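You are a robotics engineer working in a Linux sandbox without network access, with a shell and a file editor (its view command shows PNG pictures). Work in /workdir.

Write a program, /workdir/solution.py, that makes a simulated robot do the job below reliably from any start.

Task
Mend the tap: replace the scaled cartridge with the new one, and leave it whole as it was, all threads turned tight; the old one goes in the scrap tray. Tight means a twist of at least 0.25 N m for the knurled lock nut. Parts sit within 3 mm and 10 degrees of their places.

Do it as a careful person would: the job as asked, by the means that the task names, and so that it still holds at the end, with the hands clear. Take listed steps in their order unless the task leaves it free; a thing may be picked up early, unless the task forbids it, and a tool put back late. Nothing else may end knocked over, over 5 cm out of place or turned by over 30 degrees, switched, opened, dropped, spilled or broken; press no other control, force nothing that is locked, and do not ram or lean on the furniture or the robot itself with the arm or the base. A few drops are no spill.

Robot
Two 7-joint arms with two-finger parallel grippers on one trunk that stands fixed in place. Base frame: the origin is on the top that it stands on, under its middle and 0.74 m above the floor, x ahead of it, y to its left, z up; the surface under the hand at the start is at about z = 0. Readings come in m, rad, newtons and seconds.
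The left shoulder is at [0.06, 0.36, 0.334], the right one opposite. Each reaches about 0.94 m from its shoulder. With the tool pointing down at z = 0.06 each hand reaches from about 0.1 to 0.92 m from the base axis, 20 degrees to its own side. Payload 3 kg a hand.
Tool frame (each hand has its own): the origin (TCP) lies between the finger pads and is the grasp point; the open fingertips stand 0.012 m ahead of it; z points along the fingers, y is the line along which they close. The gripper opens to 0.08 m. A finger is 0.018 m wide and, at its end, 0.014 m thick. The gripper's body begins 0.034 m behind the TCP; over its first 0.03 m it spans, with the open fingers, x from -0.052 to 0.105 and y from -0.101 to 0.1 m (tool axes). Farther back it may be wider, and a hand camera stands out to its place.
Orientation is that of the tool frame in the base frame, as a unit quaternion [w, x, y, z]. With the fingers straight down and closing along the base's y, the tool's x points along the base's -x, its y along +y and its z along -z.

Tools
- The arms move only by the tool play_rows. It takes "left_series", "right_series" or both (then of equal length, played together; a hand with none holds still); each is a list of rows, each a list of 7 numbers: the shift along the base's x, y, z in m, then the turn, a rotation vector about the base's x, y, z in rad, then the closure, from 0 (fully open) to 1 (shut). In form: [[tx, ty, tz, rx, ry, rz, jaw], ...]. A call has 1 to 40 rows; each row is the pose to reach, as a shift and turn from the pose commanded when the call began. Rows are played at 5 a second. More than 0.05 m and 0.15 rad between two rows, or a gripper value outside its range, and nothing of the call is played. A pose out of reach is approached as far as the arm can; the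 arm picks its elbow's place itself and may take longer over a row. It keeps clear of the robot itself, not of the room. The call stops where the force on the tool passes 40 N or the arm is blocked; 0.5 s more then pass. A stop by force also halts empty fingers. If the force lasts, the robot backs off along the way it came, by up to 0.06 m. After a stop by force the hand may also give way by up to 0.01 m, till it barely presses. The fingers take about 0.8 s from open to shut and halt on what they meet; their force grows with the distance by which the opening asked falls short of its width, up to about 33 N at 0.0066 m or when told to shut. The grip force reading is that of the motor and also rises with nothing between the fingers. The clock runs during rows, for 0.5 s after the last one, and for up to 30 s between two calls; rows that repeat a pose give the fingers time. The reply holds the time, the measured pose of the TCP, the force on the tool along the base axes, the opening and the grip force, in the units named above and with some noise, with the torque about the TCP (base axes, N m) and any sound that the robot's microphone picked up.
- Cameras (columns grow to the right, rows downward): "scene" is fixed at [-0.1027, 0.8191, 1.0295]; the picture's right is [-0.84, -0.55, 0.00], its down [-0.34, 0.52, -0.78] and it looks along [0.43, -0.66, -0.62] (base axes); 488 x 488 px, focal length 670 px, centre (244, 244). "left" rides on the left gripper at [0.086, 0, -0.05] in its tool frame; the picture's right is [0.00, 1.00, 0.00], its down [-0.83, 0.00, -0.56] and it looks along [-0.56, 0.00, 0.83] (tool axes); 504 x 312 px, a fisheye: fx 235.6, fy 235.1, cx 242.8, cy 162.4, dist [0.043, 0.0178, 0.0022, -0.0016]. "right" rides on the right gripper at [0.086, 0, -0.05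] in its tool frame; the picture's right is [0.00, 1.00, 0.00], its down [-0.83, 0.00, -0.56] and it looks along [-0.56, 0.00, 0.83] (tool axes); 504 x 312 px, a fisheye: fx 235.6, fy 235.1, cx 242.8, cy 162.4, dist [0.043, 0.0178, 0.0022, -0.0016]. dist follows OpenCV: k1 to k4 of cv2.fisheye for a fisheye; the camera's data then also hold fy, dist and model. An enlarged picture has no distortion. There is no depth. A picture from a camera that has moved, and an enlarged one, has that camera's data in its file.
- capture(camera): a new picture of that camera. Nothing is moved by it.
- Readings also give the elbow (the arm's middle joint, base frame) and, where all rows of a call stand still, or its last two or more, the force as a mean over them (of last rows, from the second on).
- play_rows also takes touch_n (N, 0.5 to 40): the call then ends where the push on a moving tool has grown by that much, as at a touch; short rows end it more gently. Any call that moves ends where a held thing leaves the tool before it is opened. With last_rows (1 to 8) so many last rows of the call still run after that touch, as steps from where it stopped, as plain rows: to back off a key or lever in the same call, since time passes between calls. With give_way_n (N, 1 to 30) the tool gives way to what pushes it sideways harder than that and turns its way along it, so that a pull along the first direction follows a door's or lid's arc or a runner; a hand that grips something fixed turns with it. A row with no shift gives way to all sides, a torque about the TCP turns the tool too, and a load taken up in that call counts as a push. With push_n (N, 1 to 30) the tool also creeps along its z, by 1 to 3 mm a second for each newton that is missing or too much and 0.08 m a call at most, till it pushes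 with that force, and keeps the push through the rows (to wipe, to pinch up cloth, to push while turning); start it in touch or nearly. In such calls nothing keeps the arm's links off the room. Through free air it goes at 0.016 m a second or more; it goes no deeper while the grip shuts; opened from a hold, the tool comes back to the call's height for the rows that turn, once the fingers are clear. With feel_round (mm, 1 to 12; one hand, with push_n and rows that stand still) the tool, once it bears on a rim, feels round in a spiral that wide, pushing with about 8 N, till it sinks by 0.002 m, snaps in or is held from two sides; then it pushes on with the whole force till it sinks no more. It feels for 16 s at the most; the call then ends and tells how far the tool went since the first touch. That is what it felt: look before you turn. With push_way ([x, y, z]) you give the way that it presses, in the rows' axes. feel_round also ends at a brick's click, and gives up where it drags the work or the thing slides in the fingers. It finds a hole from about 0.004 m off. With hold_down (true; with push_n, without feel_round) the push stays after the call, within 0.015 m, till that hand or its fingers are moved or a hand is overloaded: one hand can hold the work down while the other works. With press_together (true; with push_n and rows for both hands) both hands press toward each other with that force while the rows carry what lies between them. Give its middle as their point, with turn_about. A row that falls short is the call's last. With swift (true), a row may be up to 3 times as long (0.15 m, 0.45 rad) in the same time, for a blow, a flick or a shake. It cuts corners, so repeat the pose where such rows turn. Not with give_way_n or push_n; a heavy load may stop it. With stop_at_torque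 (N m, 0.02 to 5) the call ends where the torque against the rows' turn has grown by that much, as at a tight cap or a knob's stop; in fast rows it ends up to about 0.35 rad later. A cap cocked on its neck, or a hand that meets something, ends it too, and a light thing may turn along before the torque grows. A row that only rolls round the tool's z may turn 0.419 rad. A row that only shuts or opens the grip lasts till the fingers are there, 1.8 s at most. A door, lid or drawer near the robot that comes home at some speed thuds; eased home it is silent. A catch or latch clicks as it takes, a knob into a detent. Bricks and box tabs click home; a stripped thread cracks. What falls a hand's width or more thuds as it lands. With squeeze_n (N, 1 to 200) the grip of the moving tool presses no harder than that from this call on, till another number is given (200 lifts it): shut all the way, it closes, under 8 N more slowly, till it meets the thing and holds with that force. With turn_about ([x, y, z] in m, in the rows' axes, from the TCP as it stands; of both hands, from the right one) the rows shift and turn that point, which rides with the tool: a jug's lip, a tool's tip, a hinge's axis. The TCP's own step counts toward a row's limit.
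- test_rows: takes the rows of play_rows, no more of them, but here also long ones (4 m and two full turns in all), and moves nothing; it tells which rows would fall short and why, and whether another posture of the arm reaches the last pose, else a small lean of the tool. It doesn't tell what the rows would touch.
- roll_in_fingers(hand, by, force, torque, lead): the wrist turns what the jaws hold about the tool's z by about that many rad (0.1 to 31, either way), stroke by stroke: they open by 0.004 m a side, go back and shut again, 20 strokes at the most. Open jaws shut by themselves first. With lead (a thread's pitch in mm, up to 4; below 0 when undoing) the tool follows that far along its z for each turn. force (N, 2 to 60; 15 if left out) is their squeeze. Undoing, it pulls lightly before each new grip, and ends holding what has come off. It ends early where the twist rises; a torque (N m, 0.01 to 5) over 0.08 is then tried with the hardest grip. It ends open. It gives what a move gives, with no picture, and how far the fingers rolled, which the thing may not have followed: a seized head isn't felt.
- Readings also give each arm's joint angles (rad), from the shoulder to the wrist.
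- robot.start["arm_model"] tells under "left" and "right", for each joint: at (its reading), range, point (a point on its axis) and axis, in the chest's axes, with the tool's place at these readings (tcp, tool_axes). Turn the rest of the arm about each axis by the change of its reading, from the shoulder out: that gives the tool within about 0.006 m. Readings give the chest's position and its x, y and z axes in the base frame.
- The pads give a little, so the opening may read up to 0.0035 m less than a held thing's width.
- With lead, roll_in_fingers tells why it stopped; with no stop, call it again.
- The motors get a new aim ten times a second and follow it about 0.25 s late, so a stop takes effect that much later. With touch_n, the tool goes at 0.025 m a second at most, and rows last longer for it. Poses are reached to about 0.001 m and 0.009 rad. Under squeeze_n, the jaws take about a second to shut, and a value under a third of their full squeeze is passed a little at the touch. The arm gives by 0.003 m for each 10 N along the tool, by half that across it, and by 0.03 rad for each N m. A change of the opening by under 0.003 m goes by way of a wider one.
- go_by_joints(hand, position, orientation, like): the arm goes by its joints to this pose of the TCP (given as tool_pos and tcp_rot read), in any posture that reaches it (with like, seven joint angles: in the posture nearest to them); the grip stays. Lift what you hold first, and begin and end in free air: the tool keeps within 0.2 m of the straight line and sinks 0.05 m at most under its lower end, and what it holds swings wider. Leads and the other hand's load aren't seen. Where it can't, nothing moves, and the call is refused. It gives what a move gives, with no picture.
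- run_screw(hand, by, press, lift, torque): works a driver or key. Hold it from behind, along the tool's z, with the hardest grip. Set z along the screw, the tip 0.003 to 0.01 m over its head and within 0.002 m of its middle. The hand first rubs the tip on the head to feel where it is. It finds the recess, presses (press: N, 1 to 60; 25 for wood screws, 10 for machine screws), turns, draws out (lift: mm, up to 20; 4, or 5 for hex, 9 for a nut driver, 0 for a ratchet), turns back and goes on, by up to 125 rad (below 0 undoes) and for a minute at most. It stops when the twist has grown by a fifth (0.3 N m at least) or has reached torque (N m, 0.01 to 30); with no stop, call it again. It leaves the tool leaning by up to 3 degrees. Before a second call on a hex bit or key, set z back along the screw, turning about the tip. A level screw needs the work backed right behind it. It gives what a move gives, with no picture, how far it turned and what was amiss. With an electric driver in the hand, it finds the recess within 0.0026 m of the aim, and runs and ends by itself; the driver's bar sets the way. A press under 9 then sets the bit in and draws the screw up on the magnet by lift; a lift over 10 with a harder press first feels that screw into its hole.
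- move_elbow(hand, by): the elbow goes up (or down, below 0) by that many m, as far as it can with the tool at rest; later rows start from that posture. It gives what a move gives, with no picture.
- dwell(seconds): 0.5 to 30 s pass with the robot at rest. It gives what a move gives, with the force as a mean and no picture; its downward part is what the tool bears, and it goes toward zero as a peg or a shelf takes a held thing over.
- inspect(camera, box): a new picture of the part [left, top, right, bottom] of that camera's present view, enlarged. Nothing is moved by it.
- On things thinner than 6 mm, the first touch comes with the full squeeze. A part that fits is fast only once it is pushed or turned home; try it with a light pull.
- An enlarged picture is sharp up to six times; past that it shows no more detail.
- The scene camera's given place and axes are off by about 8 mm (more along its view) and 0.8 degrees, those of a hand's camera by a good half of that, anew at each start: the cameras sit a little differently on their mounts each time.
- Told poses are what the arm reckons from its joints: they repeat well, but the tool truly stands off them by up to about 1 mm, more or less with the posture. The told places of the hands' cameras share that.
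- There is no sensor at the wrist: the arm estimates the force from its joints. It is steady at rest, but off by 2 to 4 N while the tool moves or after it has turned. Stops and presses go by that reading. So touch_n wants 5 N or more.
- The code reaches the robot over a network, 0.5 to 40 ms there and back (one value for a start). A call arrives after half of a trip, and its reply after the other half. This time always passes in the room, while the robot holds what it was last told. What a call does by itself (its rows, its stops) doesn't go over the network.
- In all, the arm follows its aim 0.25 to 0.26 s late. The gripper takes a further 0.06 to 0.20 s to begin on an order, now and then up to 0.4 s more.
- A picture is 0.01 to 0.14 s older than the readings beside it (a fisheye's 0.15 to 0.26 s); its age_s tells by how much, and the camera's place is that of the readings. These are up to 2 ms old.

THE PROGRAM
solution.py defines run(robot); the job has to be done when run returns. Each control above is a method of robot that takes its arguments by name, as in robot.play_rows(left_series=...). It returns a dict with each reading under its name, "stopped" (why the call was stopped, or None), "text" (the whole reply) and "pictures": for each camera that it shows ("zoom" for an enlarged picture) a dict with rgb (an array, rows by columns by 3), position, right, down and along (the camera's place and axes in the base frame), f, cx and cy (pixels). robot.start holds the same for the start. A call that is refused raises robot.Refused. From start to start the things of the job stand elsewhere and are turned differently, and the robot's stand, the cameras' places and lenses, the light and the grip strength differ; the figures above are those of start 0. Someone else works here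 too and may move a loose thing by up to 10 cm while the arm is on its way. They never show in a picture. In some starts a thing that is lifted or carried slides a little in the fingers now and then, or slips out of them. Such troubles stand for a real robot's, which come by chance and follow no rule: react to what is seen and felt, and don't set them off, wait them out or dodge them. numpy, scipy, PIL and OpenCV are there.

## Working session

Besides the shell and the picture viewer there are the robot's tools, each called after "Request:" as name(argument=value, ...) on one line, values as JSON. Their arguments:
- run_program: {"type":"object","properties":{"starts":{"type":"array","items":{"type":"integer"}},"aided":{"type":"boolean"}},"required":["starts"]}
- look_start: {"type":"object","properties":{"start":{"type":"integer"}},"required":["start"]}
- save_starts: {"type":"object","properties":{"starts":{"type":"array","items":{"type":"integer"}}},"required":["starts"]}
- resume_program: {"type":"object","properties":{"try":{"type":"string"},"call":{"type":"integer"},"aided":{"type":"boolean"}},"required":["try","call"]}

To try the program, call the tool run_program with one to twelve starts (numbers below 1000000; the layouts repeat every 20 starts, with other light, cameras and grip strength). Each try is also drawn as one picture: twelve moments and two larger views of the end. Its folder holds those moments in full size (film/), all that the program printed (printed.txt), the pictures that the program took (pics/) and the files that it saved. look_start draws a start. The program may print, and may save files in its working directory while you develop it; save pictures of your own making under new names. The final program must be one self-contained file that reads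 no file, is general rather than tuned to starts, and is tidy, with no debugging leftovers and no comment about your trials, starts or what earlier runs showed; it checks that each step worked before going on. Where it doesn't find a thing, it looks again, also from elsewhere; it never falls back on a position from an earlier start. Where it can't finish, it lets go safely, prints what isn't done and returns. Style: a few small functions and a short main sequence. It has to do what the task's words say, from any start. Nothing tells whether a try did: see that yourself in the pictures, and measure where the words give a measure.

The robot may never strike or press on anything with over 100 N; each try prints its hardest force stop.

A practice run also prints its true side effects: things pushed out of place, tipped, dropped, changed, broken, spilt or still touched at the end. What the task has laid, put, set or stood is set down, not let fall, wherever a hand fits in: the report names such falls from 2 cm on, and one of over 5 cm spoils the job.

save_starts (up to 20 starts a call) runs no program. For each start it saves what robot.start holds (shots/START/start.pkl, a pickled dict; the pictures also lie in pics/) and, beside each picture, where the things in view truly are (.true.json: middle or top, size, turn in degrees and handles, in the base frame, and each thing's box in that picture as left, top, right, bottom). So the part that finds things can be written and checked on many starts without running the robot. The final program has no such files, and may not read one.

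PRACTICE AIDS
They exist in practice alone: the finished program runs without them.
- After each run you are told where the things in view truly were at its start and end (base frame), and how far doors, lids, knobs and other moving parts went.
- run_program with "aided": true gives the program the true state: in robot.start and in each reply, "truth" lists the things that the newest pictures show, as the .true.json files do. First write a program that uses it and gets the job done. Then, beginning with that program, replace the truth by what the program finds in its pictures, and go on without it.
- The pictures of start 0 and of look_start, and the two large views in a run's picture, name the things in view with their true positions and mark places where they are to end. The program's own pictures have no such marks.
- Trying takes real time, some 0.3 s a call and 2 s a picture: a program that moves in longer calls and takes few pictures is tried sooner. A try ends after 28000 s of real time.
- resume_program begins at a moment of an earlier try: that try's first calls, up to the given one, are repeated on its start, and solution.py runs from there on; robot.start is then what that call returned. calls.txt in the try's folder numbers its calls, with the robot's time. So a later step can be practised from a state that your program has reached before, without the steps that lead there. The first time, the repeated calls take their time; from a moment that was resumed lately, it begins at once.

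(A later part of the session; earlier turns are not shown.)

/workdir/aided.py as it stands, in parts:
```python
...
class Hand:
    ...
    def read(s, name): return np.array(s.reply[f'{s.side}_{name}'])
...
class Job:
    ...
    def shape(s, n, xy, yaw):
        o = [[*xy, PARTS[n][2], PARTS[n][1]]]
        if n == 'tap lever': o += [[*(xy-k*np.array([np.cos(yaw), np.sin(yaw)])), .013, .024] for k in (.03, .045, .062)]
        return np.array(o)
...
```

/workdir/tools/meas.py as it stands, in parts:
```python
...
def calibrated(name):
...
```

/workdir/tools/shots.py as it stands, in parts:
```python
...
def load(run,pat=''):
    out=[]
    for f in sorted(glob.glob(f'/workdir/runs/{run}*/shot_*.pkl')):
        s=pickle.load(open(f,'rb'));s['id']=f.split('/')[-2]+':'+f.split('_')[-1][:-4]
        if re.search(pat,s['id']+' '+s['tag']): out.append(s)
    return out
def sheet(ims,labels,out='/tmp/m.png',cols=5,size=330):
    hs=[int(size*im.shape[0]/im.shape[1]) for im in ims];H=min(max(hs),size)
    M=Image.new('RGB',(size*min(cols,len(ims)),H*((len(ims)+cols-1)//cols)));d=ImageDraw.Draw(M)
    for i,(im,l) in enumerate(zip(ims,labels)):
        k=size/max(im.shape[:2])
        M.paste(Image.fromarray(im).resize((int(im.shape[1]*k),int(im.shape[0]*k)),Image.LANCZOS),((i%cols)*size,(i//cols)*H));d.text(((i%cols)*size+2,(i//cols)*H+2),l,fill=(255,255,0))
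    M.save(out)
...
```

View /tmp/m.png

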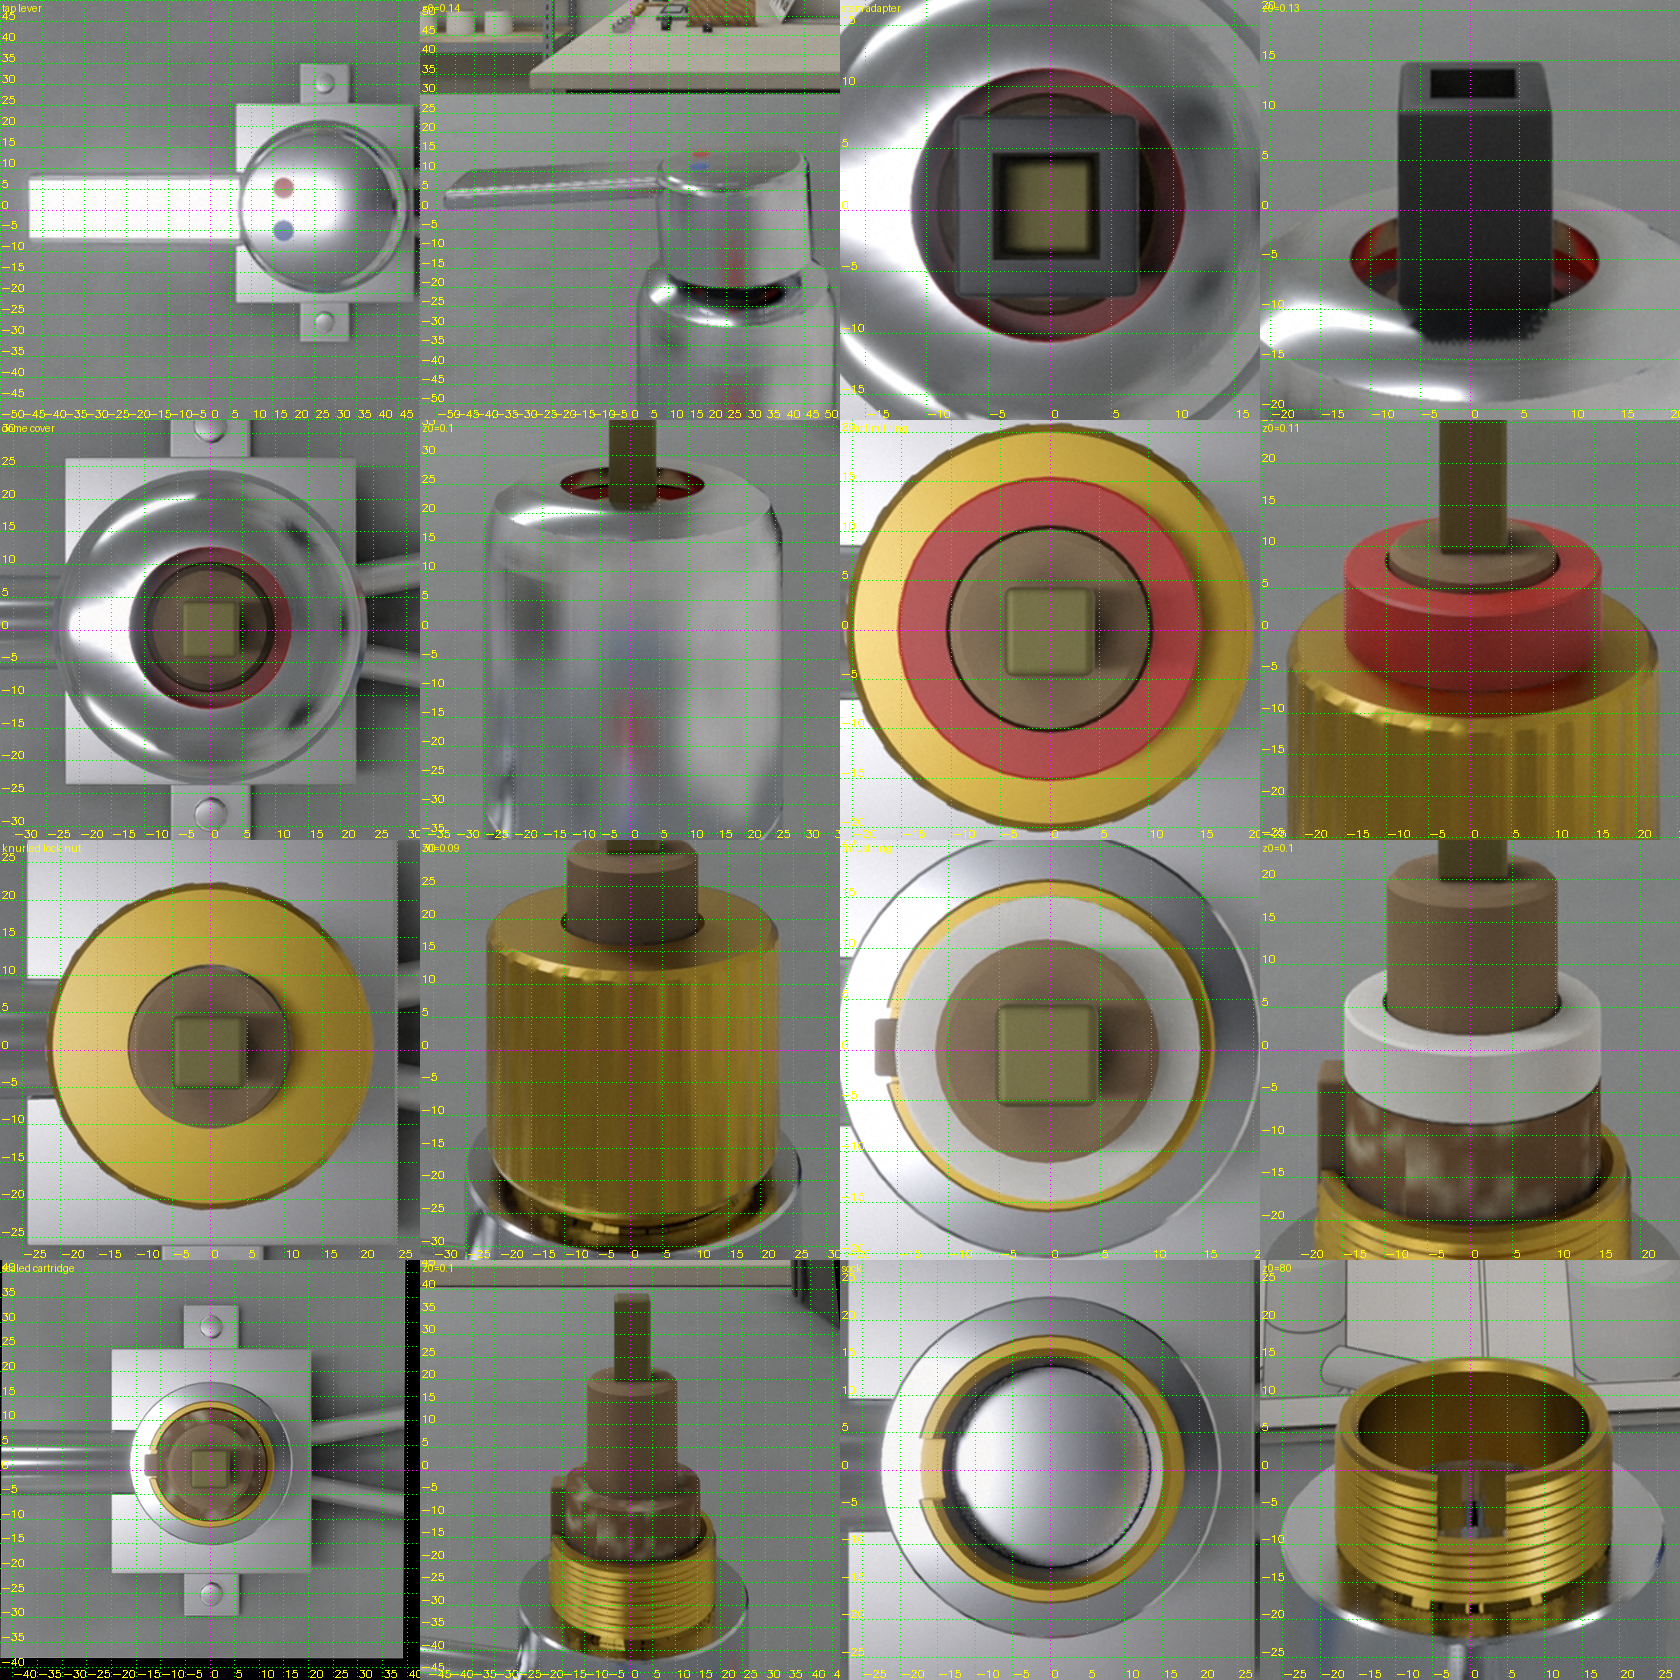

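```bash
cd /workdir && mkdir -p src && cat > src/a_model.py <<'EOF'
"""Replace the cartridge of a basin tap: strip the tap, swap the cartridge, build the tap up again.

Poses are 4 x 4 matrices in the base frame, in metres. A thing's own frame has its origin under
its foot, z up its axis and -x toward its spout, handle or lug. Shapes are given in millimetres.
"""
from dataclasses import dataclass

import cv2
import numpy as np
from scipy import ndimage
from scipy.optimize import least_squares
from scipy.spatial import cKDTree
from scipy.spatial.transform import Rotation

MM = 0.001
X, Y, Z = np.eye(3)
inv, norm = np.linalg.inv, np.linalg.norm


class Unfinished(Exception):
    """A step cannot be completed."""


# ---------------------------------------------------------------------------------- geometry

def frame(place=(0, 0, 0), yaw=0.0, pitch=0.0, roll=0.0):
    pose = np.eye(4)
    pose[:3, :3] = Rotation.from_euler('ZYX', [yaw, pitch, roll]).as_matrix()
    pose[:3, 3] = place
    return pose


def moved(pose, points):
    return np.asarray(points) @ pose[:3, :3].T + pose[:3, 3]


def wrap(angle, period=2 * np.pi):
    return (angle + period / 2) % period - period / 2


def yaw_of(pose):
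    return np.arctan2(pose[1, 0], pose[0, 0])


def tilt_of(pose):
    return np.arccos(np.clip(pose[2, 2], -1, 1))


def grid(*axes):
    return np.stack(np.meshgrid(*axes, indexing='ij'), -1).reshape(-1, len(axes))


class Solid:
    """An upright cylinder (size: radius) or block (size: half length, half width) of one colour.

    holes: the size of the opening in its bottom and in its top, as a share of its own size.
    edges: rows of (point, direction, the normals of the two faces that meet there).
    """

    def __init__(self, colour, size, heights, at=(0, 0), holes=(0, 0)):
        self.colour, self.round = colour, np.isscalar(size)
        self.half = np.r_[np.ones(2) * size, 0] * MM
        self.foot, self.top = (np.r_[at, z] * MM for z in heights)
        turn = np.arange(32) * np.pi / 16 if self.round else np.arange(32) // 8 * np.pi / 2
        out = np.c_[np.cos(turn), np.sin(turn), 0 * turn]
        along = np.cross(Z, out)
        rim = (out if self.round else out + along * (np.arange(32)[:, None] % 8 - 3.5) / 4) * self.half
        step = norm(rim[::8] - rim[1::8], axis=1).repeat(8)[:, None]
        edges = []
        for centre, face, hole in zip((self.foot, self.top), (-Z, Z), holes):
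            edges += [(centre + p, d, n, face) for p, d, n in zip(rim, along * step, out)]
            edges += [(centre + p * hole, d * hole, face, face) for p, d in zip(rim, along * step) if hole]
        self.rise = (self.top - self.foot) / 8
        self.axis = self.foot + np.arange(0.5, 8)[:, None] * self.rise
        if not self.round:
            edges += [(p + (n + d) * self.half, self.rise, n, d) for p in self.axis for n, d in zip(out[::8], along[::8])]
        self.edges = np.array(edges, np.float32)

    def seen_from(self, eyes):
        """Edge points, their directions and whether they face the eye, for each of many eye places."""
        point, direction, first, second = self.edges.transpose(1, 0, 2)
        visible = (eyes @ first.T > (point * first).sum(1)) | (eyes @ second.T > (point * second).sum(1))
        yield point, direction, visible
        if self.round:
            x, y = (eyes - self.foot).T[:2]
            ratio = self.half[0] / np.maximum(np.hypot(x, y), self.half[0])
            for side in (-1, 1):
                turn = np.arctan2(y, x) + side * np.arccos(ratio)
                flank = self.half[0] * np.c_[np.cos(turn), np.sin(turn), 0 * turn]
                yield self.axis + flank[:, None], self.rise[None], ratio[:, None] < 1
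EOF
cat > /tmp/c1.py <<'EOF'
import sys;sys.path.insert(0,'/workdir/tools');sys.path.insert(0,'/workdir')
from meas import *
# colour statistics: balanced picture + class map
def classes(rgb,grey):
    r,g,b=(cv2.GaussianBlur(rgb,(0,0),1.2)/grey+.02).transpose(2,0,1)
    plain=(r<1.25*b)&(b<1.25*r)
    return dict(red=(r>1.5*g)&(g<1.4*b),brass=(g>1.4*b)&(r>g),brown=(r>1.25*b)&(r<1.6*g),blue=b>1.4*r,white=plain&(g>1.1),black=plain&(g<.8))
COL=dict(brown=(120,70,20),red=(255,0,0),brass=(255,200,0),blue=(0,80,255),white=(255,255,255),black=(0,0,0))
ims=[];lab=[]
import random;random.seed(int(sys.argv[1]))
for name in ['019_start0','017_start4','017_start5','017_start6','017_start7','017_start16']:
    S=[s for s in load(name) if s['id'].startswith(name+':')]
    grey=np.median([s for s in S if s['tag']=='survey'][0]['pic']['rgb'][30:200,120:380].reshape(-1,3),0);print(name,grey)
    for s in random.sample([s for s in S if re.match('seat|hand|table|done|top',s['tag']) and not re.search('lever|dome',s['tag'])],4):
        C=classes(s['pic']['rgb'],grey);m=np.full_like(s['pic']['rgb'],128)
        for k in COL: m[C[k]]=COL[k]
        ims+=[s['pic']['rgb'],m];lab+=[s['id'],s['tag']]
sheet(ims,lab,cols=8,size=200)
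EOF
python /tmp/c1.py 1
```

```text
019_start0 [120. 121. 121.]
017_start4 [134. 148. 157.]
017_start5 [101. 102.  95.]
017_start6 [ 98. 102. 105.]
017_start7 [125. 123. 114.]
017_start16 [104. 105. 104.]Traceback (most recent call last):
  File "/tmp/c1.py", line 14, in <module>
    for s in random.sample([s for s in S if re.match('seat|hand|table|done|top',s['tag']) and not re.search('lever|dome',s['tag'])],4):
             ~~~~~~~~~~~~~^^^^^^^^^^^^^^^^^^^^^^^^^^^^^^^^^^^^^^^^^^^^^^^^^^^^^^^^^^^^^^^^^^^^^^^^^^^^^^^^^^^^^^^^^^^^^^^^^^^^^^^^^^^^
    raise ValueError("Sample larger than population or is negative")
ValueError: Sample larger than population or is negative
```

View /tmp/m.png

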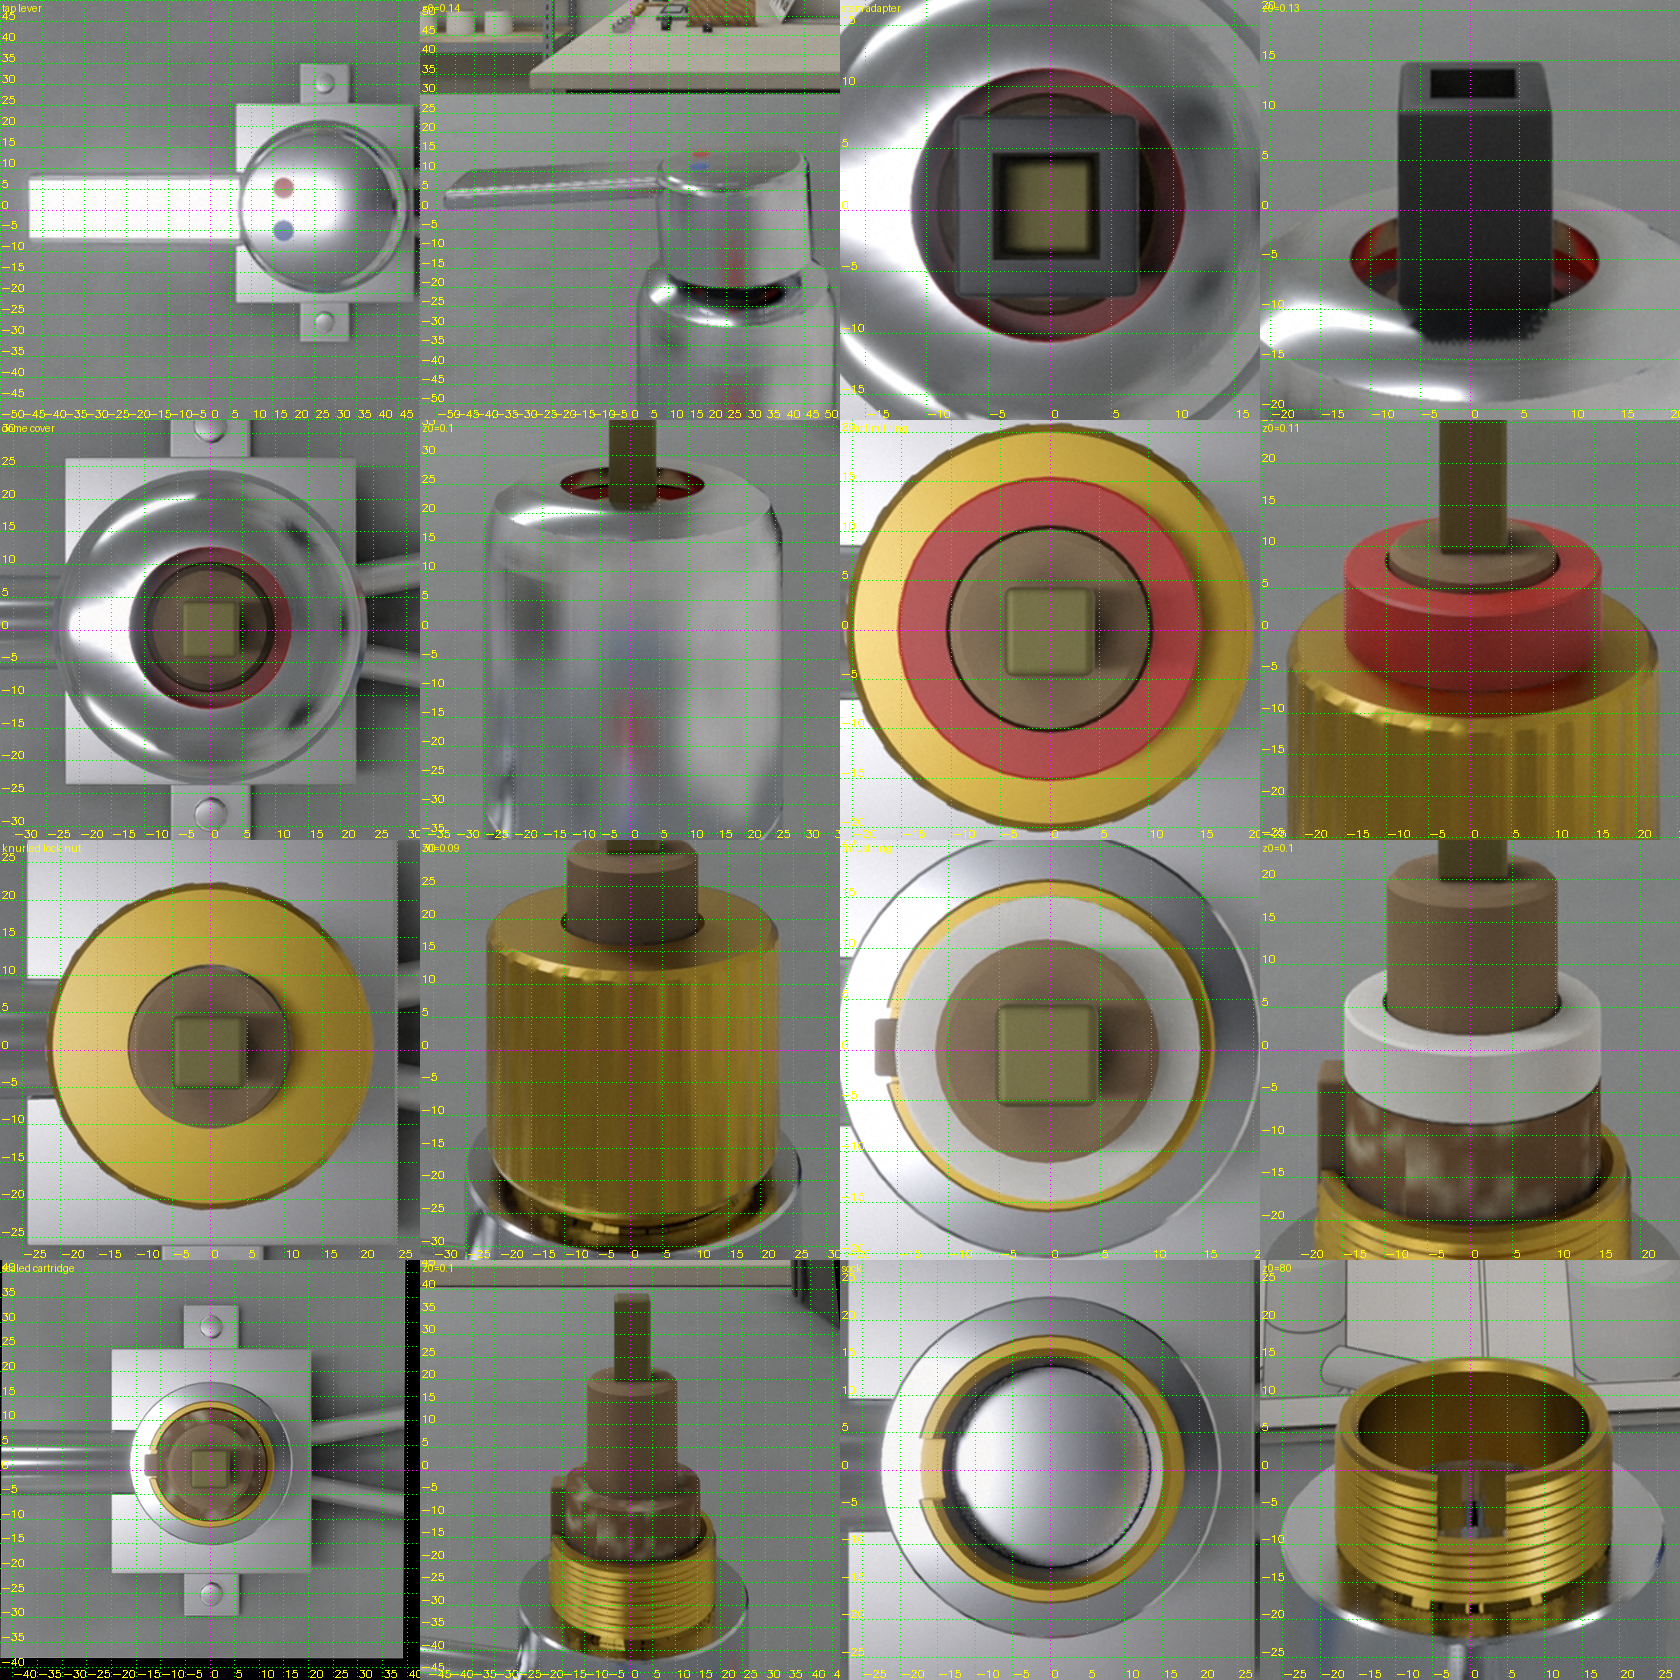

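```bash
cd /workdir && python - <<'EOF'
s=open('/tmp/c1.py').read()
s=s.replace(",'017_start16']",",'017_start18']").replace(" and not re.search('lever|dome',s['tag'])","")
s=s.replace("        ims+=[s['pic']","""        bl=cv2.GaussianBlur(s['pic']['rgb'].astype(np.float32),(0,0),1.5);L=np.log(bl/grey+.3).astype(np.float32)*1000
        gx,gy=cv2.Sobel(L,-1,1,0),cv2.Sobel(L,-1,0,1);mag=np.hypot(gx,gy).max(2);nz=np.percentile(mag,30);print(round(nz),end=' ')
        m[cv2.Canny(gx.astype(np.int16),gy.astype(np.int16),3*nz,6*nz,L2gradient=True)>0]=(0,255,0)
        ims+=[s['pic']""")
open('/tmp/c1.py','w').write(s)
EOF
python /tmp/c1.py 1
```

```text
019_start0 [120. 121. 121.]
13 11 17 19 017_start4 [134. 148. 157.]
11 13 15 12 017_start5 [101. 102.  95.]
26 18 16 17 017_start6 [ 98. 102. 105.]
21 21 20 23 017_start7 [125. 123. 114.]
26 31 23 28 017_start18 [125. 131. 133.]
23 23 20 21 
```

View /tmp/m.png

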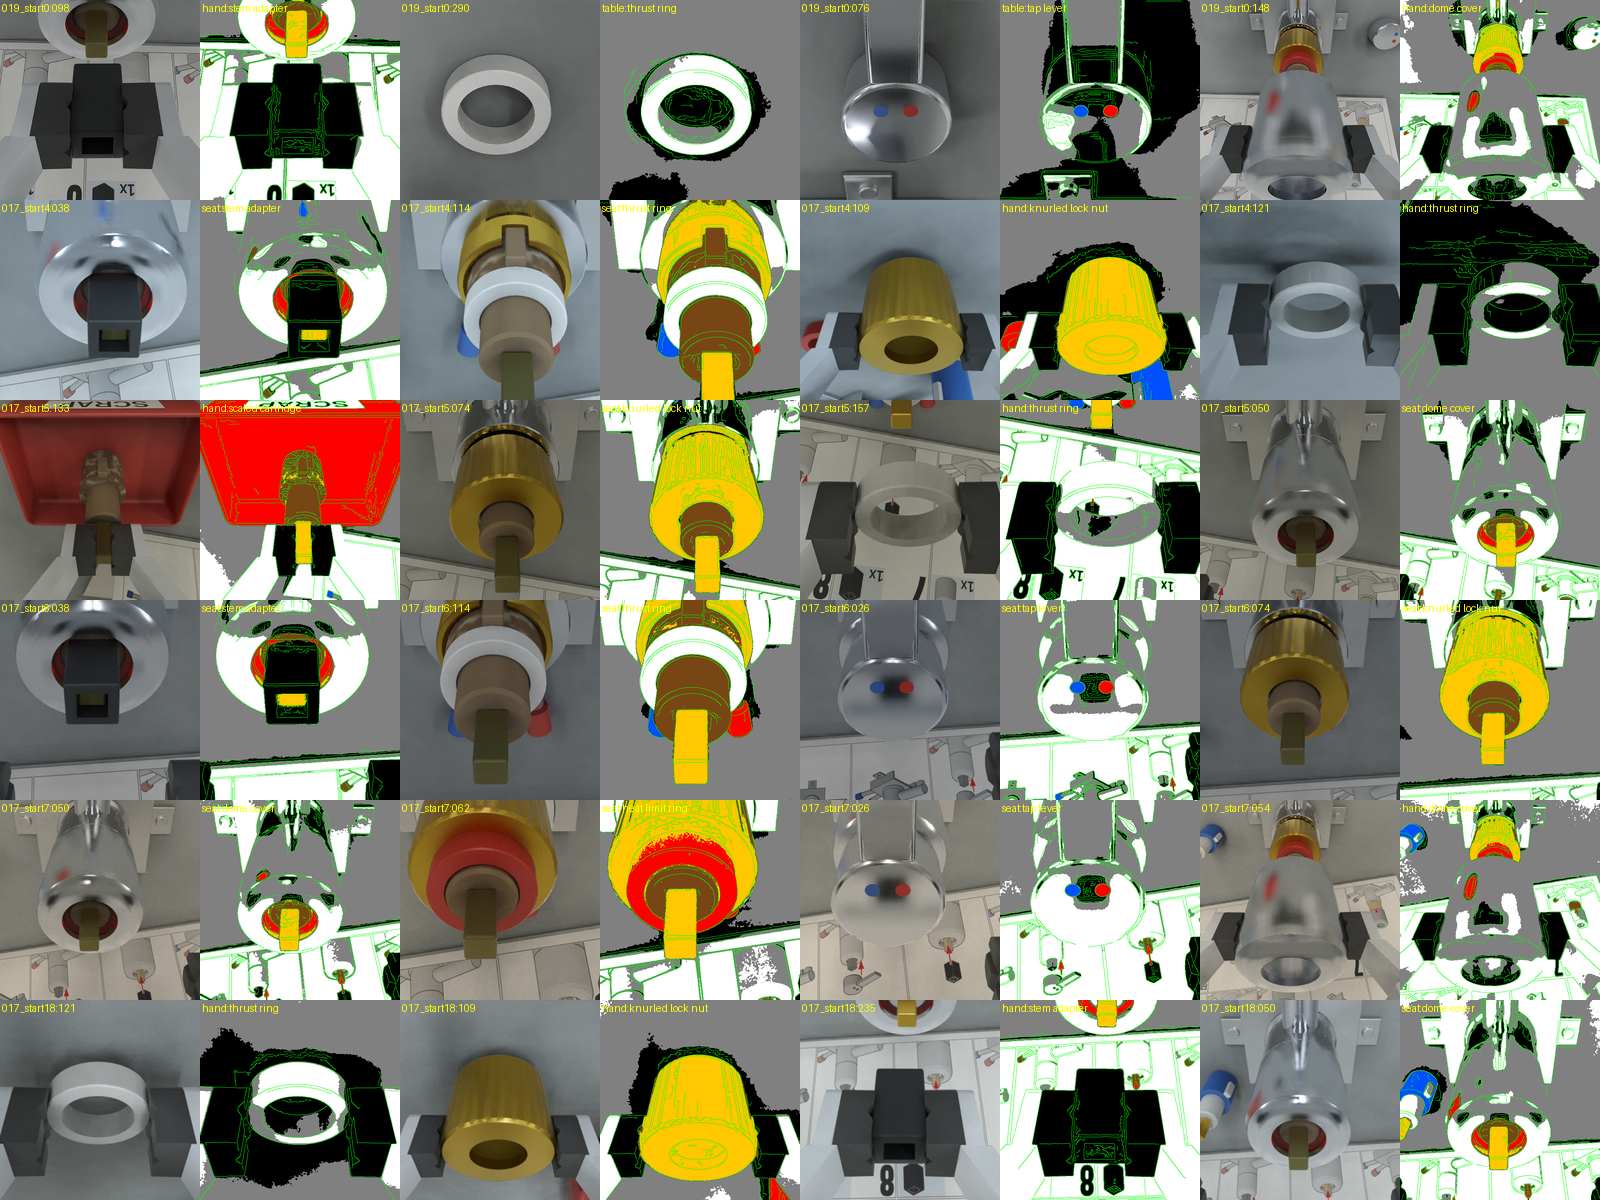

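```bash
cd /workdir && python - <<'EOF'
s=open('src/a_model.py').read()
s=s[:s.index('class Solid:')]
s+='''class Solid:
    """An upright cylinder (size: radius) or block (size: half length and half width) of one colour.

    holes: the radius, or half the width, of the opening in its bottom and in its top.
    edges: points on its edges, each with its direction and the normals of the faces that meet there.
    """

    def __init__(self, colour, size, heights, at=(0, 0), holes=(0, 0)):
        self.colour, self.round = colour, np.isscalar(size)
        self.half = np.r_[np.ones(2) * size, 0] * MM
        self.foot, self.top = (np.r_[at, z] * MM for z in heights)
        index = np.arange(32)
        turn = index * np.pi / 16 if self.round else index // 8 * np.pi / 2
        out = np.c_[np.cos(turn), np.sin(turn), 0 * turn]
        along = np.cross(Z, out)
        rim = (out if self.round else out + along * (index[:, None] % 8 - 3.5) / 4) * self.half
        self.axis = np.linspace(self.foot, self.top, 2 + min(8, int(np.ptp(heights) / 3)))[1:-1]
        edges = []
        for centre, face, hole in zip((self.foot, self.top), (-Z, Z), holes):
            edges += [(centre + p, d, n, face) for p, d, n in zip(rim, along, out)]
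            edges += [(centre + p * hole * MM / self.half[0], d, face, face) for p, d in zip(rim, along) if hole]
        if not self.round:
            edges += [(p + (n + d) * self.half, Z, n, d) for p in self.axis for n, d in zip(out[::8], along[::8])]
        self.edges = np.array(edges).transpose(1, 0, 2)
        self.skin = np.vstack([p + rim for p in (self.foot, *self.axis, self.top)])

    def outline(self, eyes):
        """For each eye place: edge points, their directions, and which of them face the eye."""
        points, directions, first, second = self.edges
        facing = (eyes @ first.T > (points * first).sum(1)) | (eyes @ second.T > (points * second).sum(1))
        yield points, directions, facing
        if self.round:
            x, y, _ = (eyes - self.foot).T
            ratio = self.half[0] / np.maximum(np.hypot(x, y), self.half[0])
            for side in (-1, 1):
                turn = np.arctan2(y, x) + side * np.arccos(ratio)
                flank = self.half[0] * np.c_[np.cos(turn), np.sin(turn), 0 * turn]
                yield self.axis + flank[:, None], Z, ratio[:, None] < 1

    def hides(self, points, rays):
        """Whether the rays from these points run through this cylinder."""
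        start, flat = (points - self.foot)[..., :2], rays[..., :2]
        one, other = ((z - points[..., 2]) / (rays[..., 2] + 1e-9) for z in (self.foot[2], self.top[2]))
        enter, leave = np.maximum(np.minimum(one, other), 0), np.maximum(one, other)
        nearest = np.clip(-np.vecdot(start, flat) / (np.vecdot(flat, flat) + 1e-12), enter, leave)
        miss = start + nearest[..., None] * flat
        return (leave > 1e-3) & (np.vecdot(miss, miss) < (0.98 * self.half[0]) ** 2)


@dataclass(eq=False)
class Thing:
    name: str
    solids: list
    seat: float = 0.0       # height of its foot in the finished tap
    grip: float = 0.0       # height of the TCP over its foot when it is gripped from above
    width: float = 0.0      # between the fingers
    spins: int = 1          # in how many ways round its axis it can be gripped
    looks: int = 1          # in how many turns round its axis it looks the same (0: in all)
    pose: np.ndarray = None

    def __post_init__(self):
        self.skin = np.vstack([solid.skin for solid in self.solids])
        self.height = self.skin[:, 2].max()
        self.middle = (self.skin.min(0) + self.skin.max(0)) / 2
        self.radius = norm(self.skin - self.middle, axis=1).max()


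def cartridge(name, body, neck, stem):
    return Thing(name, [Solid(body, 14.7, (0, 32)), Solid(neck, 9.7, (32, 54.5)), Solid(stem, (3.75, 3.75), (55, 73)),
                        Solid(neck, (1.5, 2.8), (16, 30), at=(-16.2, 0))], 0.066, 0.0685, 0.0075, 4)


OLD = cartridge('scaled cartridge', 'brown', 'brown', 'brown')
NEW = cartridge('new cartridge', 'blue', 'grey', 'brass')
WASHER = Thing('thrust ring', [Solid('grey', 14.6, (0, 8), holes=(10.2, 10.2))], 0.098, 0.0135, 0.029, 12, 0)
NUT = Thing('knurled lock nut', [Solid('brass', 21.8, (0, 33), holes=(19, 11))], 0.077, 0.031, 0.043, 12, 0)
RING = Thing('heat limit ring', [Solid('red', 15.1, (0, 9), holes=(10.2, 10.2))], 0.110, 0.0137, 0.030, 12, 0)
DOME = Thing('dome cover', [Solid('grey', 25.4, (0, 47), holes=(23, 0)), Solid('grey', 11.5, (52, 52))],
             0.074, 0.036, 0.0505, 12, 0)
ADAPTER = Thing('stem adapter', [Solid('black', (7.2, 7.2), (0, 22), holes=(5.5, 4.2))], 0.121, 0.019, 0.0144, 4, 4)
LEVER = Thing('tap lever', [Solid('grey', 20, (0, 24)), Solid('grey', (26.5, 8.3), (18.5, 22), at=(-45.5, 0)),
                            Solid('red', 2.3, (25, 25), at=(-8, 5)), Solid('blue', 2.3, (25, 25), at=(-8, -5))],
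              0.128, 0.0145, 0.040, 2)
TRAY = Thing('scrap tray', [Solid('red', (65, 50), (0, 30), holes=(0, 62))])
TAP = Thing('tap', [Solid('grey', (40, 45), (0, 16)), Solid('grey', 25.4, (16, 74)),
                    Solid('red', (9, 7), (8, 8), at=(96, 21)), Solid('blue', (9, 7), (8, 8), at=(96, -21))])
'''
open('src/a_model.py','w').write(s)
EOF
cat > src/b_vision.py <<'EOF'


# ------------------------------------------------------------------------------------ vision

BINS = 12
SLIDE = (1, 1, 0, 0, 0, 1)      # which of x, y, z and the turns about them a fit may change
UPRIGHT = (1, 1, 1, 0, 0, 1)
ANYHOW = (1, 1, 1, 1, 1, 1)
random = np.random.default_rng(0)


class View:
    """A picture with its camera's pose, its colour masks and its edges, sorted by direction."""

    def __init__(self, picture, pose, white, distance):
        self.pose, self.f, self.scale = pose, picture['f'], picture['f'] / distance
        self.centre = np.array([picture['cx'], picture['cy']]) - 0.5
        self.rgb = cv2.GaussianBlur(np.float32(picture['rgb'] / white), (0, 0), np.clip(self.scale * 0.3 * MM, 0.7, 1.5))
        r, g, b = (self.rgb + 0.02).transpose(2, 0, 1)
        grey = (r < 1.25 * b) & (b < 1.25 * r)
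        self.masks = dict(red=(r > 1.4 * g) & (r * b > g * g), brass=(g > 1.3 * b) & (r > g), blue=b > 1.3 * r,
                          brown=(r > 1.2 * b) & (r < 1.6 * g), grey=grey, black=grey & (g < 1))
        dx, dy = (cv2.Sobel(1000 * np.log(self.rgb + 0.3), -1, *order) for order in ((1, 0), (0, 1)))
        slope = dx + 1j * dy
        slope = np.take_along_axis(slope, abs(slope).argmax(2)[..., None], 2)
        noise = np.percentile(abs(slope), 30) + 2
        ridge = cv2.Canny(np.int16(dx), np.int16(dy), 2.5 * noise, 5 * noise, L2gradient=True)[..., None] > 0
        off = wrap(np.angle(1j * slope) - np.arange(BINS) * np.pi / BINS, np.pi)
        self.edges = np.uint8(255 * ridge * abs(slope) / (abs(slope) + 5 * noise) * np.clip(1.4 - abs(off) / 0.35, 0, 1))
        self.maps = {}

    def pixels(self, points):
        seen = moved(inv(self.pose), points)
        return self.centre + self.f * seen[..., :2] / seen[..., 2:]

    def edge_map(self, colour, tolerance):
        """How near each pixel is to an edge of each direction on something of this colour, less what chance gives."""
        size = 2 * round(tolerance * self.scale / 2) + 1
        if (colour, size) not in self.maps:
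            edges = self.edges * cv2.dilate(np.uint8(self.masks[colour]), np.ones((7, 7)))[..., None]
            near = cv2.dilate(edges, np.ones((max(size, 3),) * 2), borderType=cv2.BORDER_REPLICATE)
            near = np.int16(cv2.blur(near, (size + 2,) * 2)) - cv2.blur(near, (8 * size + 1,) * 2) // 2
            near[[0, -1]] = near[:, [0, -1]] = 0
            self.maps[colour, size] = near
        return self.maps[colour, size]


def at_pixels(image, pixels, *rest):
    column, row = np.moveaxis(np.clip(pixels + 0.5, 0, np.array(image.shape[1::-1]) - 1).astype(int), -1, 0)
    return image[(row, column, *rest)]


def match(thing, poses, views, tolerance):
    """For each pose: the mean strength (up to 1) of the pictures' edges along the thing's visible edges."""
    total, count = np.zeros(len(poses)), np.full(len(poses), 10.0 * len(views))
    for view in views:
        seen = inv(view.pose) @ poses
        turn, shift = seen[:, :3, :3].mT, seen[:, None, :3, 3]
        eyes = -shift @ turn.mT
        for solid in thing.solids:
            for points, directions, visible in solid.outline(eyes[:, 0]):
                for other in thing.solids:
                    if other is not solid and other.round and len(other.axis):
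                        visible = visible & ~other.hides(points, eyes - points)
                points, directions = points @ turn + shift, np.atleast_2d(directions) @ turn
                flat = points[..., :2] / points[..., 2:]
                dx, dy = np.moveaxis(directions[..., :2] - flat * directions[..., 2:], -1, 0)
                bins = np.rint(np.arctan2(dy, dx) * BINS / np.pi).astype(int) % BINS
                weight = visible * np.minimum(1, 2 * np.hypot(dx, dy))
                total += (weight * at_pixels(view.edge_map(solid.colour, tolerance), view.centre + view.f * flat, bins)).sum(1)
                count += weight.sum(1)
    return total / count / 255


def fit(thing, guesses, views, free, tolerance=4 * MM):
    """Climb from the best guesses, in ever smaller random steps, to the pose that matches best; with its score."""
    poses, finest = np.reshape(guesses, (-1, 4, 4)), max(0.25 * MM, 1 / views[0].scale)
    scores = np.concatenate([match(thing, poses[i:i + 500], views, tolerance) for i in range(0, len(poses), 500)])
    poses = np.resize(poses[np.argsort(-scores)], (min(40, max(8, len(poses))), 4, 4))
    for step, keep in zip(np.geomspace(tolerance, finest / 3, 16), np.geomspace(len(poses), 2, 16)):
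        jolts = random.normal(0, step / 2, (len(poses), 10 * sum(free), 6)) * free
        jolts[:, 0] = 0
        tries = poses.repeat(jolts.shape[1], 0)
        shifts, turns = jolts.reshape(-1, 2, 3).transpose(1, 0, 2)
        if not thing.looks:
            turns = turns - tries[:, :3, 2] * np.vecdot(turns, tries[:, :3, 2])[:, None]
        middles = tries[:, :3, :3] @ thing.middle + tries[:, :3, 3]
        tries[:, :3, :3] = Rotation.from_rotvec(turns * 1.5 / thing.radius).as_matrix() @ tries[:, :3, :3]
        tries[:, :3, 3] = middles + shifts - tries[:, :3, :3] @ thing.middle
        level = finest * 2 ** np.ceil(np.log2(max(step / finest, 1)) - 0.3)
        scores = match(thing, tries, views, level).reshape(len(poses), -1)
        best = tries.reshape(len(poses), -1, 4, 4)[np.arange(len(poses)), scores.argmax(1)]
        poses = best[np.argsort(-scores.max(1))[:round(keep)]]
    return poses[0], scores.max()
EOF
cat > tools/vt.py <<'EOF'
import sys,os,time;sys.path.insert(0,'/workdir/tools');sys.path.insert(0,'/workdir')
os.system('cd /workdir && cat src/*.py > main.py')
from meas import calibrated,load,sheet,side_of,Rot
from main import *
import main,re
TH={t.name:t for t in vars(main).values() if isinstance(t,Thing)}
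def mkview(s,white,point):
    P=np.eye(4);P[:3,:3]=s['A'].T;P[:3,3]=s['c']
    v=View(s['pic'],P,white,norm(point-s['c']));v.raw=s['pic']['rgb'];return v
def draw(v,t,pose,im=None,col=(0,255,0)):
    im=v.raw.copy() if im is None else im;eye=moved(inv(pose),v.pose[:3,3])[None]
    for so in t.solids:
        for p,d,vis in so.outline(eye):
            p=p.reshape(-1,3);vis=np.broadcast_to(vis,(1,len(p)))[0]
            for o in t.solids:
                if o is not so and o.round and len(o.axis): vis=vis&~o.hides(p,eye-p)
            for u in v.pixels(moved(pose,p[vis])): cv2.circle(im,tuple(np.int32(np.clip(u,-9e3,9e3)*16)),24 if v.scale>3000 else 8,col,-1,cv2.LINE_AA,4)
    return im
def tpose(s,t):
    q=s['truth'][t.name];P=frame(yaw=np.radians(q['yaw']+(0 if t is TRAY else 90)));P[:3,3]=np.array(q['centre'])-P[:3,:3]@t.middle;return P
def white_of(S): return np.median([s for s in S if s['tag']=='survey'][0]['pic']['rgb'][30:200,120:380].reshape(-1,3),0)
EOF
cat > /tmp/t1.py <<'EOF'
import sys;sys.path.insert(0,'/workdir/tools')
from vt import *
S=calibrated(sys.argv[1]);W=white_of(S);ims=[];lab=[]
for s in S:
    m=re.match('(top|seat|grip|hand|table):(.*)',s['tag'])
    if not m or m[2] not in TH: continue
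    t=TH[m[2]];P=tpose(s,t)
    if m[1] in('top','seat','grip'): P[:3,3]=s['tap']+[0,0,t.seat]
    if m[1]=='table': P[2,3]=0
    t0=time.time();v=mkview(s,W,moved(P,t.middle));t1=time.time()
    free=SLIDE if m[1]=='table' else (1,1,1,0,1,1) if t is LEVER else UPRIGHT
    G=P@frame(np.array([2,-2,2])*MM*free[:3],.06)
    Q,sc=fit(t,G,[v],free);D=inv(P)@Q
    print(s['id'][-3:],s['tag'].ljust(26),'%.2f'%sc,(Q-P)[:3,3]*1000,Rot.from_matrix(D[:3,:3]).as_euler('ZYX',degrees=True).round(1),'%.2f %.2f'%(t1-t0,time.time()-t1))
    if m[1]!='top': ims.append(draw(v,t,Q));lab.append(s['id'][-3:]+s['tag'])
sheet(ims,lab,cols=7,size=240)
EOF
python /tmp/t1.py 019_start9
```

```text
019_start9 t [2.59 0.29 1.52] [-0.74 -0.12 -0.39] mid [ -9.13   0.18 152.43] rms [0.01 0.12 0.12 0.12 0.09 0.08 0.1  0.02 0.14]
047 top:tap lever              0.42 [1.24 0.2  2.95] [-0.1 -5.6 -0.1] 0.24 0.56
053 seat:tap lever             0.33 [ 1.3   0.15 -1.82] [-0.2 -2.2 -0. ] 0.21 0.48
057 grip:tap lever             0.26 [ 1.53  0.44 -0.7 ] [-0.5 -3.5  0. ] 0.13 0.48
061 hand:tap lever             0.26 [1.44 0.25 0.74] [-0.3 -3.2 -0. ] 0.13 0.48
071 hand:tap lever             0.27 [ 2.54  0.24 -0.21] [-0.1 -3.5  0. ] 0.13 0.46
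076 table:tap lever            0.32 [-0.52  0.34  0.  ] [0.5 0.  0. ] 0.13 0.40
084 top:stem adapter           0.39 [-0.18  0.36  2.34] [-0.5  0.   0. ] 0.13 0.16
090 seat:stem adapter          0.35 [-1.14  0.65  0.8 ] [0.7 0.  0. ] 0.12 0.16
094 grip:stem adapter          0.34 [ 1.88  0.22 -1.3 ] [0.5 0.  0. ] 0.17 0.17
098 hand:stem adapter          0.36 [ 1.03  0.21 -1.08] [0.6 0.  0. ] 0.13 0.14
121 hand:stem adapter          0.36 [ 0.12  0.74 -0.24] [-0.  0.  0.] 0.13 0.17
126 table:stem adapter         0.40 [ 0.03 -0.4   0.  ] [-0.1  0.   0. ] 0.13 0.14
134 top:dome cover             0.17 [-0.    0.24 -2.89] [3.4 0.  0. ] 0.12 0.17
140 seat:dome cover            0.19 [-1.53 -0.32  0.96] [3.4 0.  0. ] 0.12 0.17
144 grip:dome cover            0.24 [-0.41  0.21 -0.72] [3.4 0.  0. ] 0.15 0.17
148 hand:dome cover            0.21 [-0.19  0.98 -0.32] [3.4 0.  0. ] 0.13 0.17
158 hand:dome cover            0.27 [-2.24  0.24 -0.21] [3.4 0.  0. ] 0.12 0.17
163 table:dome cover           0.18 [-0.94  1.08  0.  ] [3.4 0.  0. ] 0.12 0.15
171 top:heat limit ring        0.63 [-0.    0.17  1.5 ] [3.4 0.  0. ] 0.12 0.15
177 seat:heat limit ring       0.37 [-1.09  0.18  0.76] [3.4 0.  0. ] 0.12 0.15
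181 grip:heat limit ring       0.34 [-0.36  0.81 -0.05] [3.4 0.  0. ] 0.13 0.16
185 hand:heat limit ring       0.38 [-0.22  0.44 -0.23] [3.4 0.  0. ] 0.13 0.16
189 hand:heat limit ring       0.39 [-0.71  0.39 -0.17] [3.4 0.  0. ] 0.15 0.15
194 table:heat limit ring      0.37 [-0.56  0.25  0.  ] [3.4 0.  0. ] 0.13 0.15
202 top:knurled lock nut       0.50 [ 0.01  0.38 -1.22] [3.4 0.  0. ] 0.13 0.16
208 seat:knurled lock nut      0.26 [ 1.37 -0.12 -2.35] [3.4 0.  0. ] 0.11 0.13
240 grip:knurled lock nut      0.28 [1.72 0.63 3.04] [3.4 0.  0. ] 0.12 0.14
244 hand:knurled lock nut      0.37 [ 1.46 -0.06 -0.82] [3.4 0.  0. ] 0.12 0.13
254 hand:knurled lock nut      0.40 [ 1.22  0.1  -1.03] [3.4 0.  0. ] 0.13 0.14
259 table:knurled lock nut     0.33 [0.24 0.05 0.  ] [3.4 0.  0. ] 0.12 0.12
267 top:thrust ring            0.37 [-0.28 -0.11  9.06] [3.4 0.  0. ] 0.19 0.15
273 seat:thrust ring           0.33 [-1.71  0.44  1.9 ] [3.4 0.  0. ] 0.12 0.15
277 grip:thrust ring           0.28 [-0.6   0.49 -0.11] [3.4 0.  0. ] 0.12 0.15
281 hand:thrust ring           0.31 [-0.94 -0.16  0.51] [3.4 0.  0. ] 0.12 0.15
285 hand:thrust ring           0.36 [-0.11 -0.97  0.31] [3.4 0.  0. ] 0.12 0.15
290 table:thrust ring          0.32 [-0.4   0.21  0.  ] [3.4 0.  0. ] 0.12 0.13
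298 top:scaled cartridge       0.37 [-0.01  0.33  3.83] [0.4 0.  0. ] 0.12 0.32
304 seat:scaled cartridge      0.31 [-1.7   0.    0.64] [0.3 0.  0. ] 0.13 0.33
308 grip:scaled cartridge      0.30 [-0.98  0.53 -0.08] [1.2 0.  0. ] 0.12 0.34
312 hand:scaled cartridge      0.30 [ 0.    0.42 -0.86] [1.3 0.  0. ] 0.13 0.35
322 hand:scaled cartridge      0.31 [-0.27 -0.74 -0.05] [0.9 0.  0. ] 0.12 0.35
327 table:scaled cartridge     0.34 [-0.56  0.07  0.  ] [-0.4  0.   0. ] 0.12 0.26
344 table:new cartridge        0.35 [-0.85  0.16  0.  ] [-1.2  0.   0. ] 0.13 0.41
```

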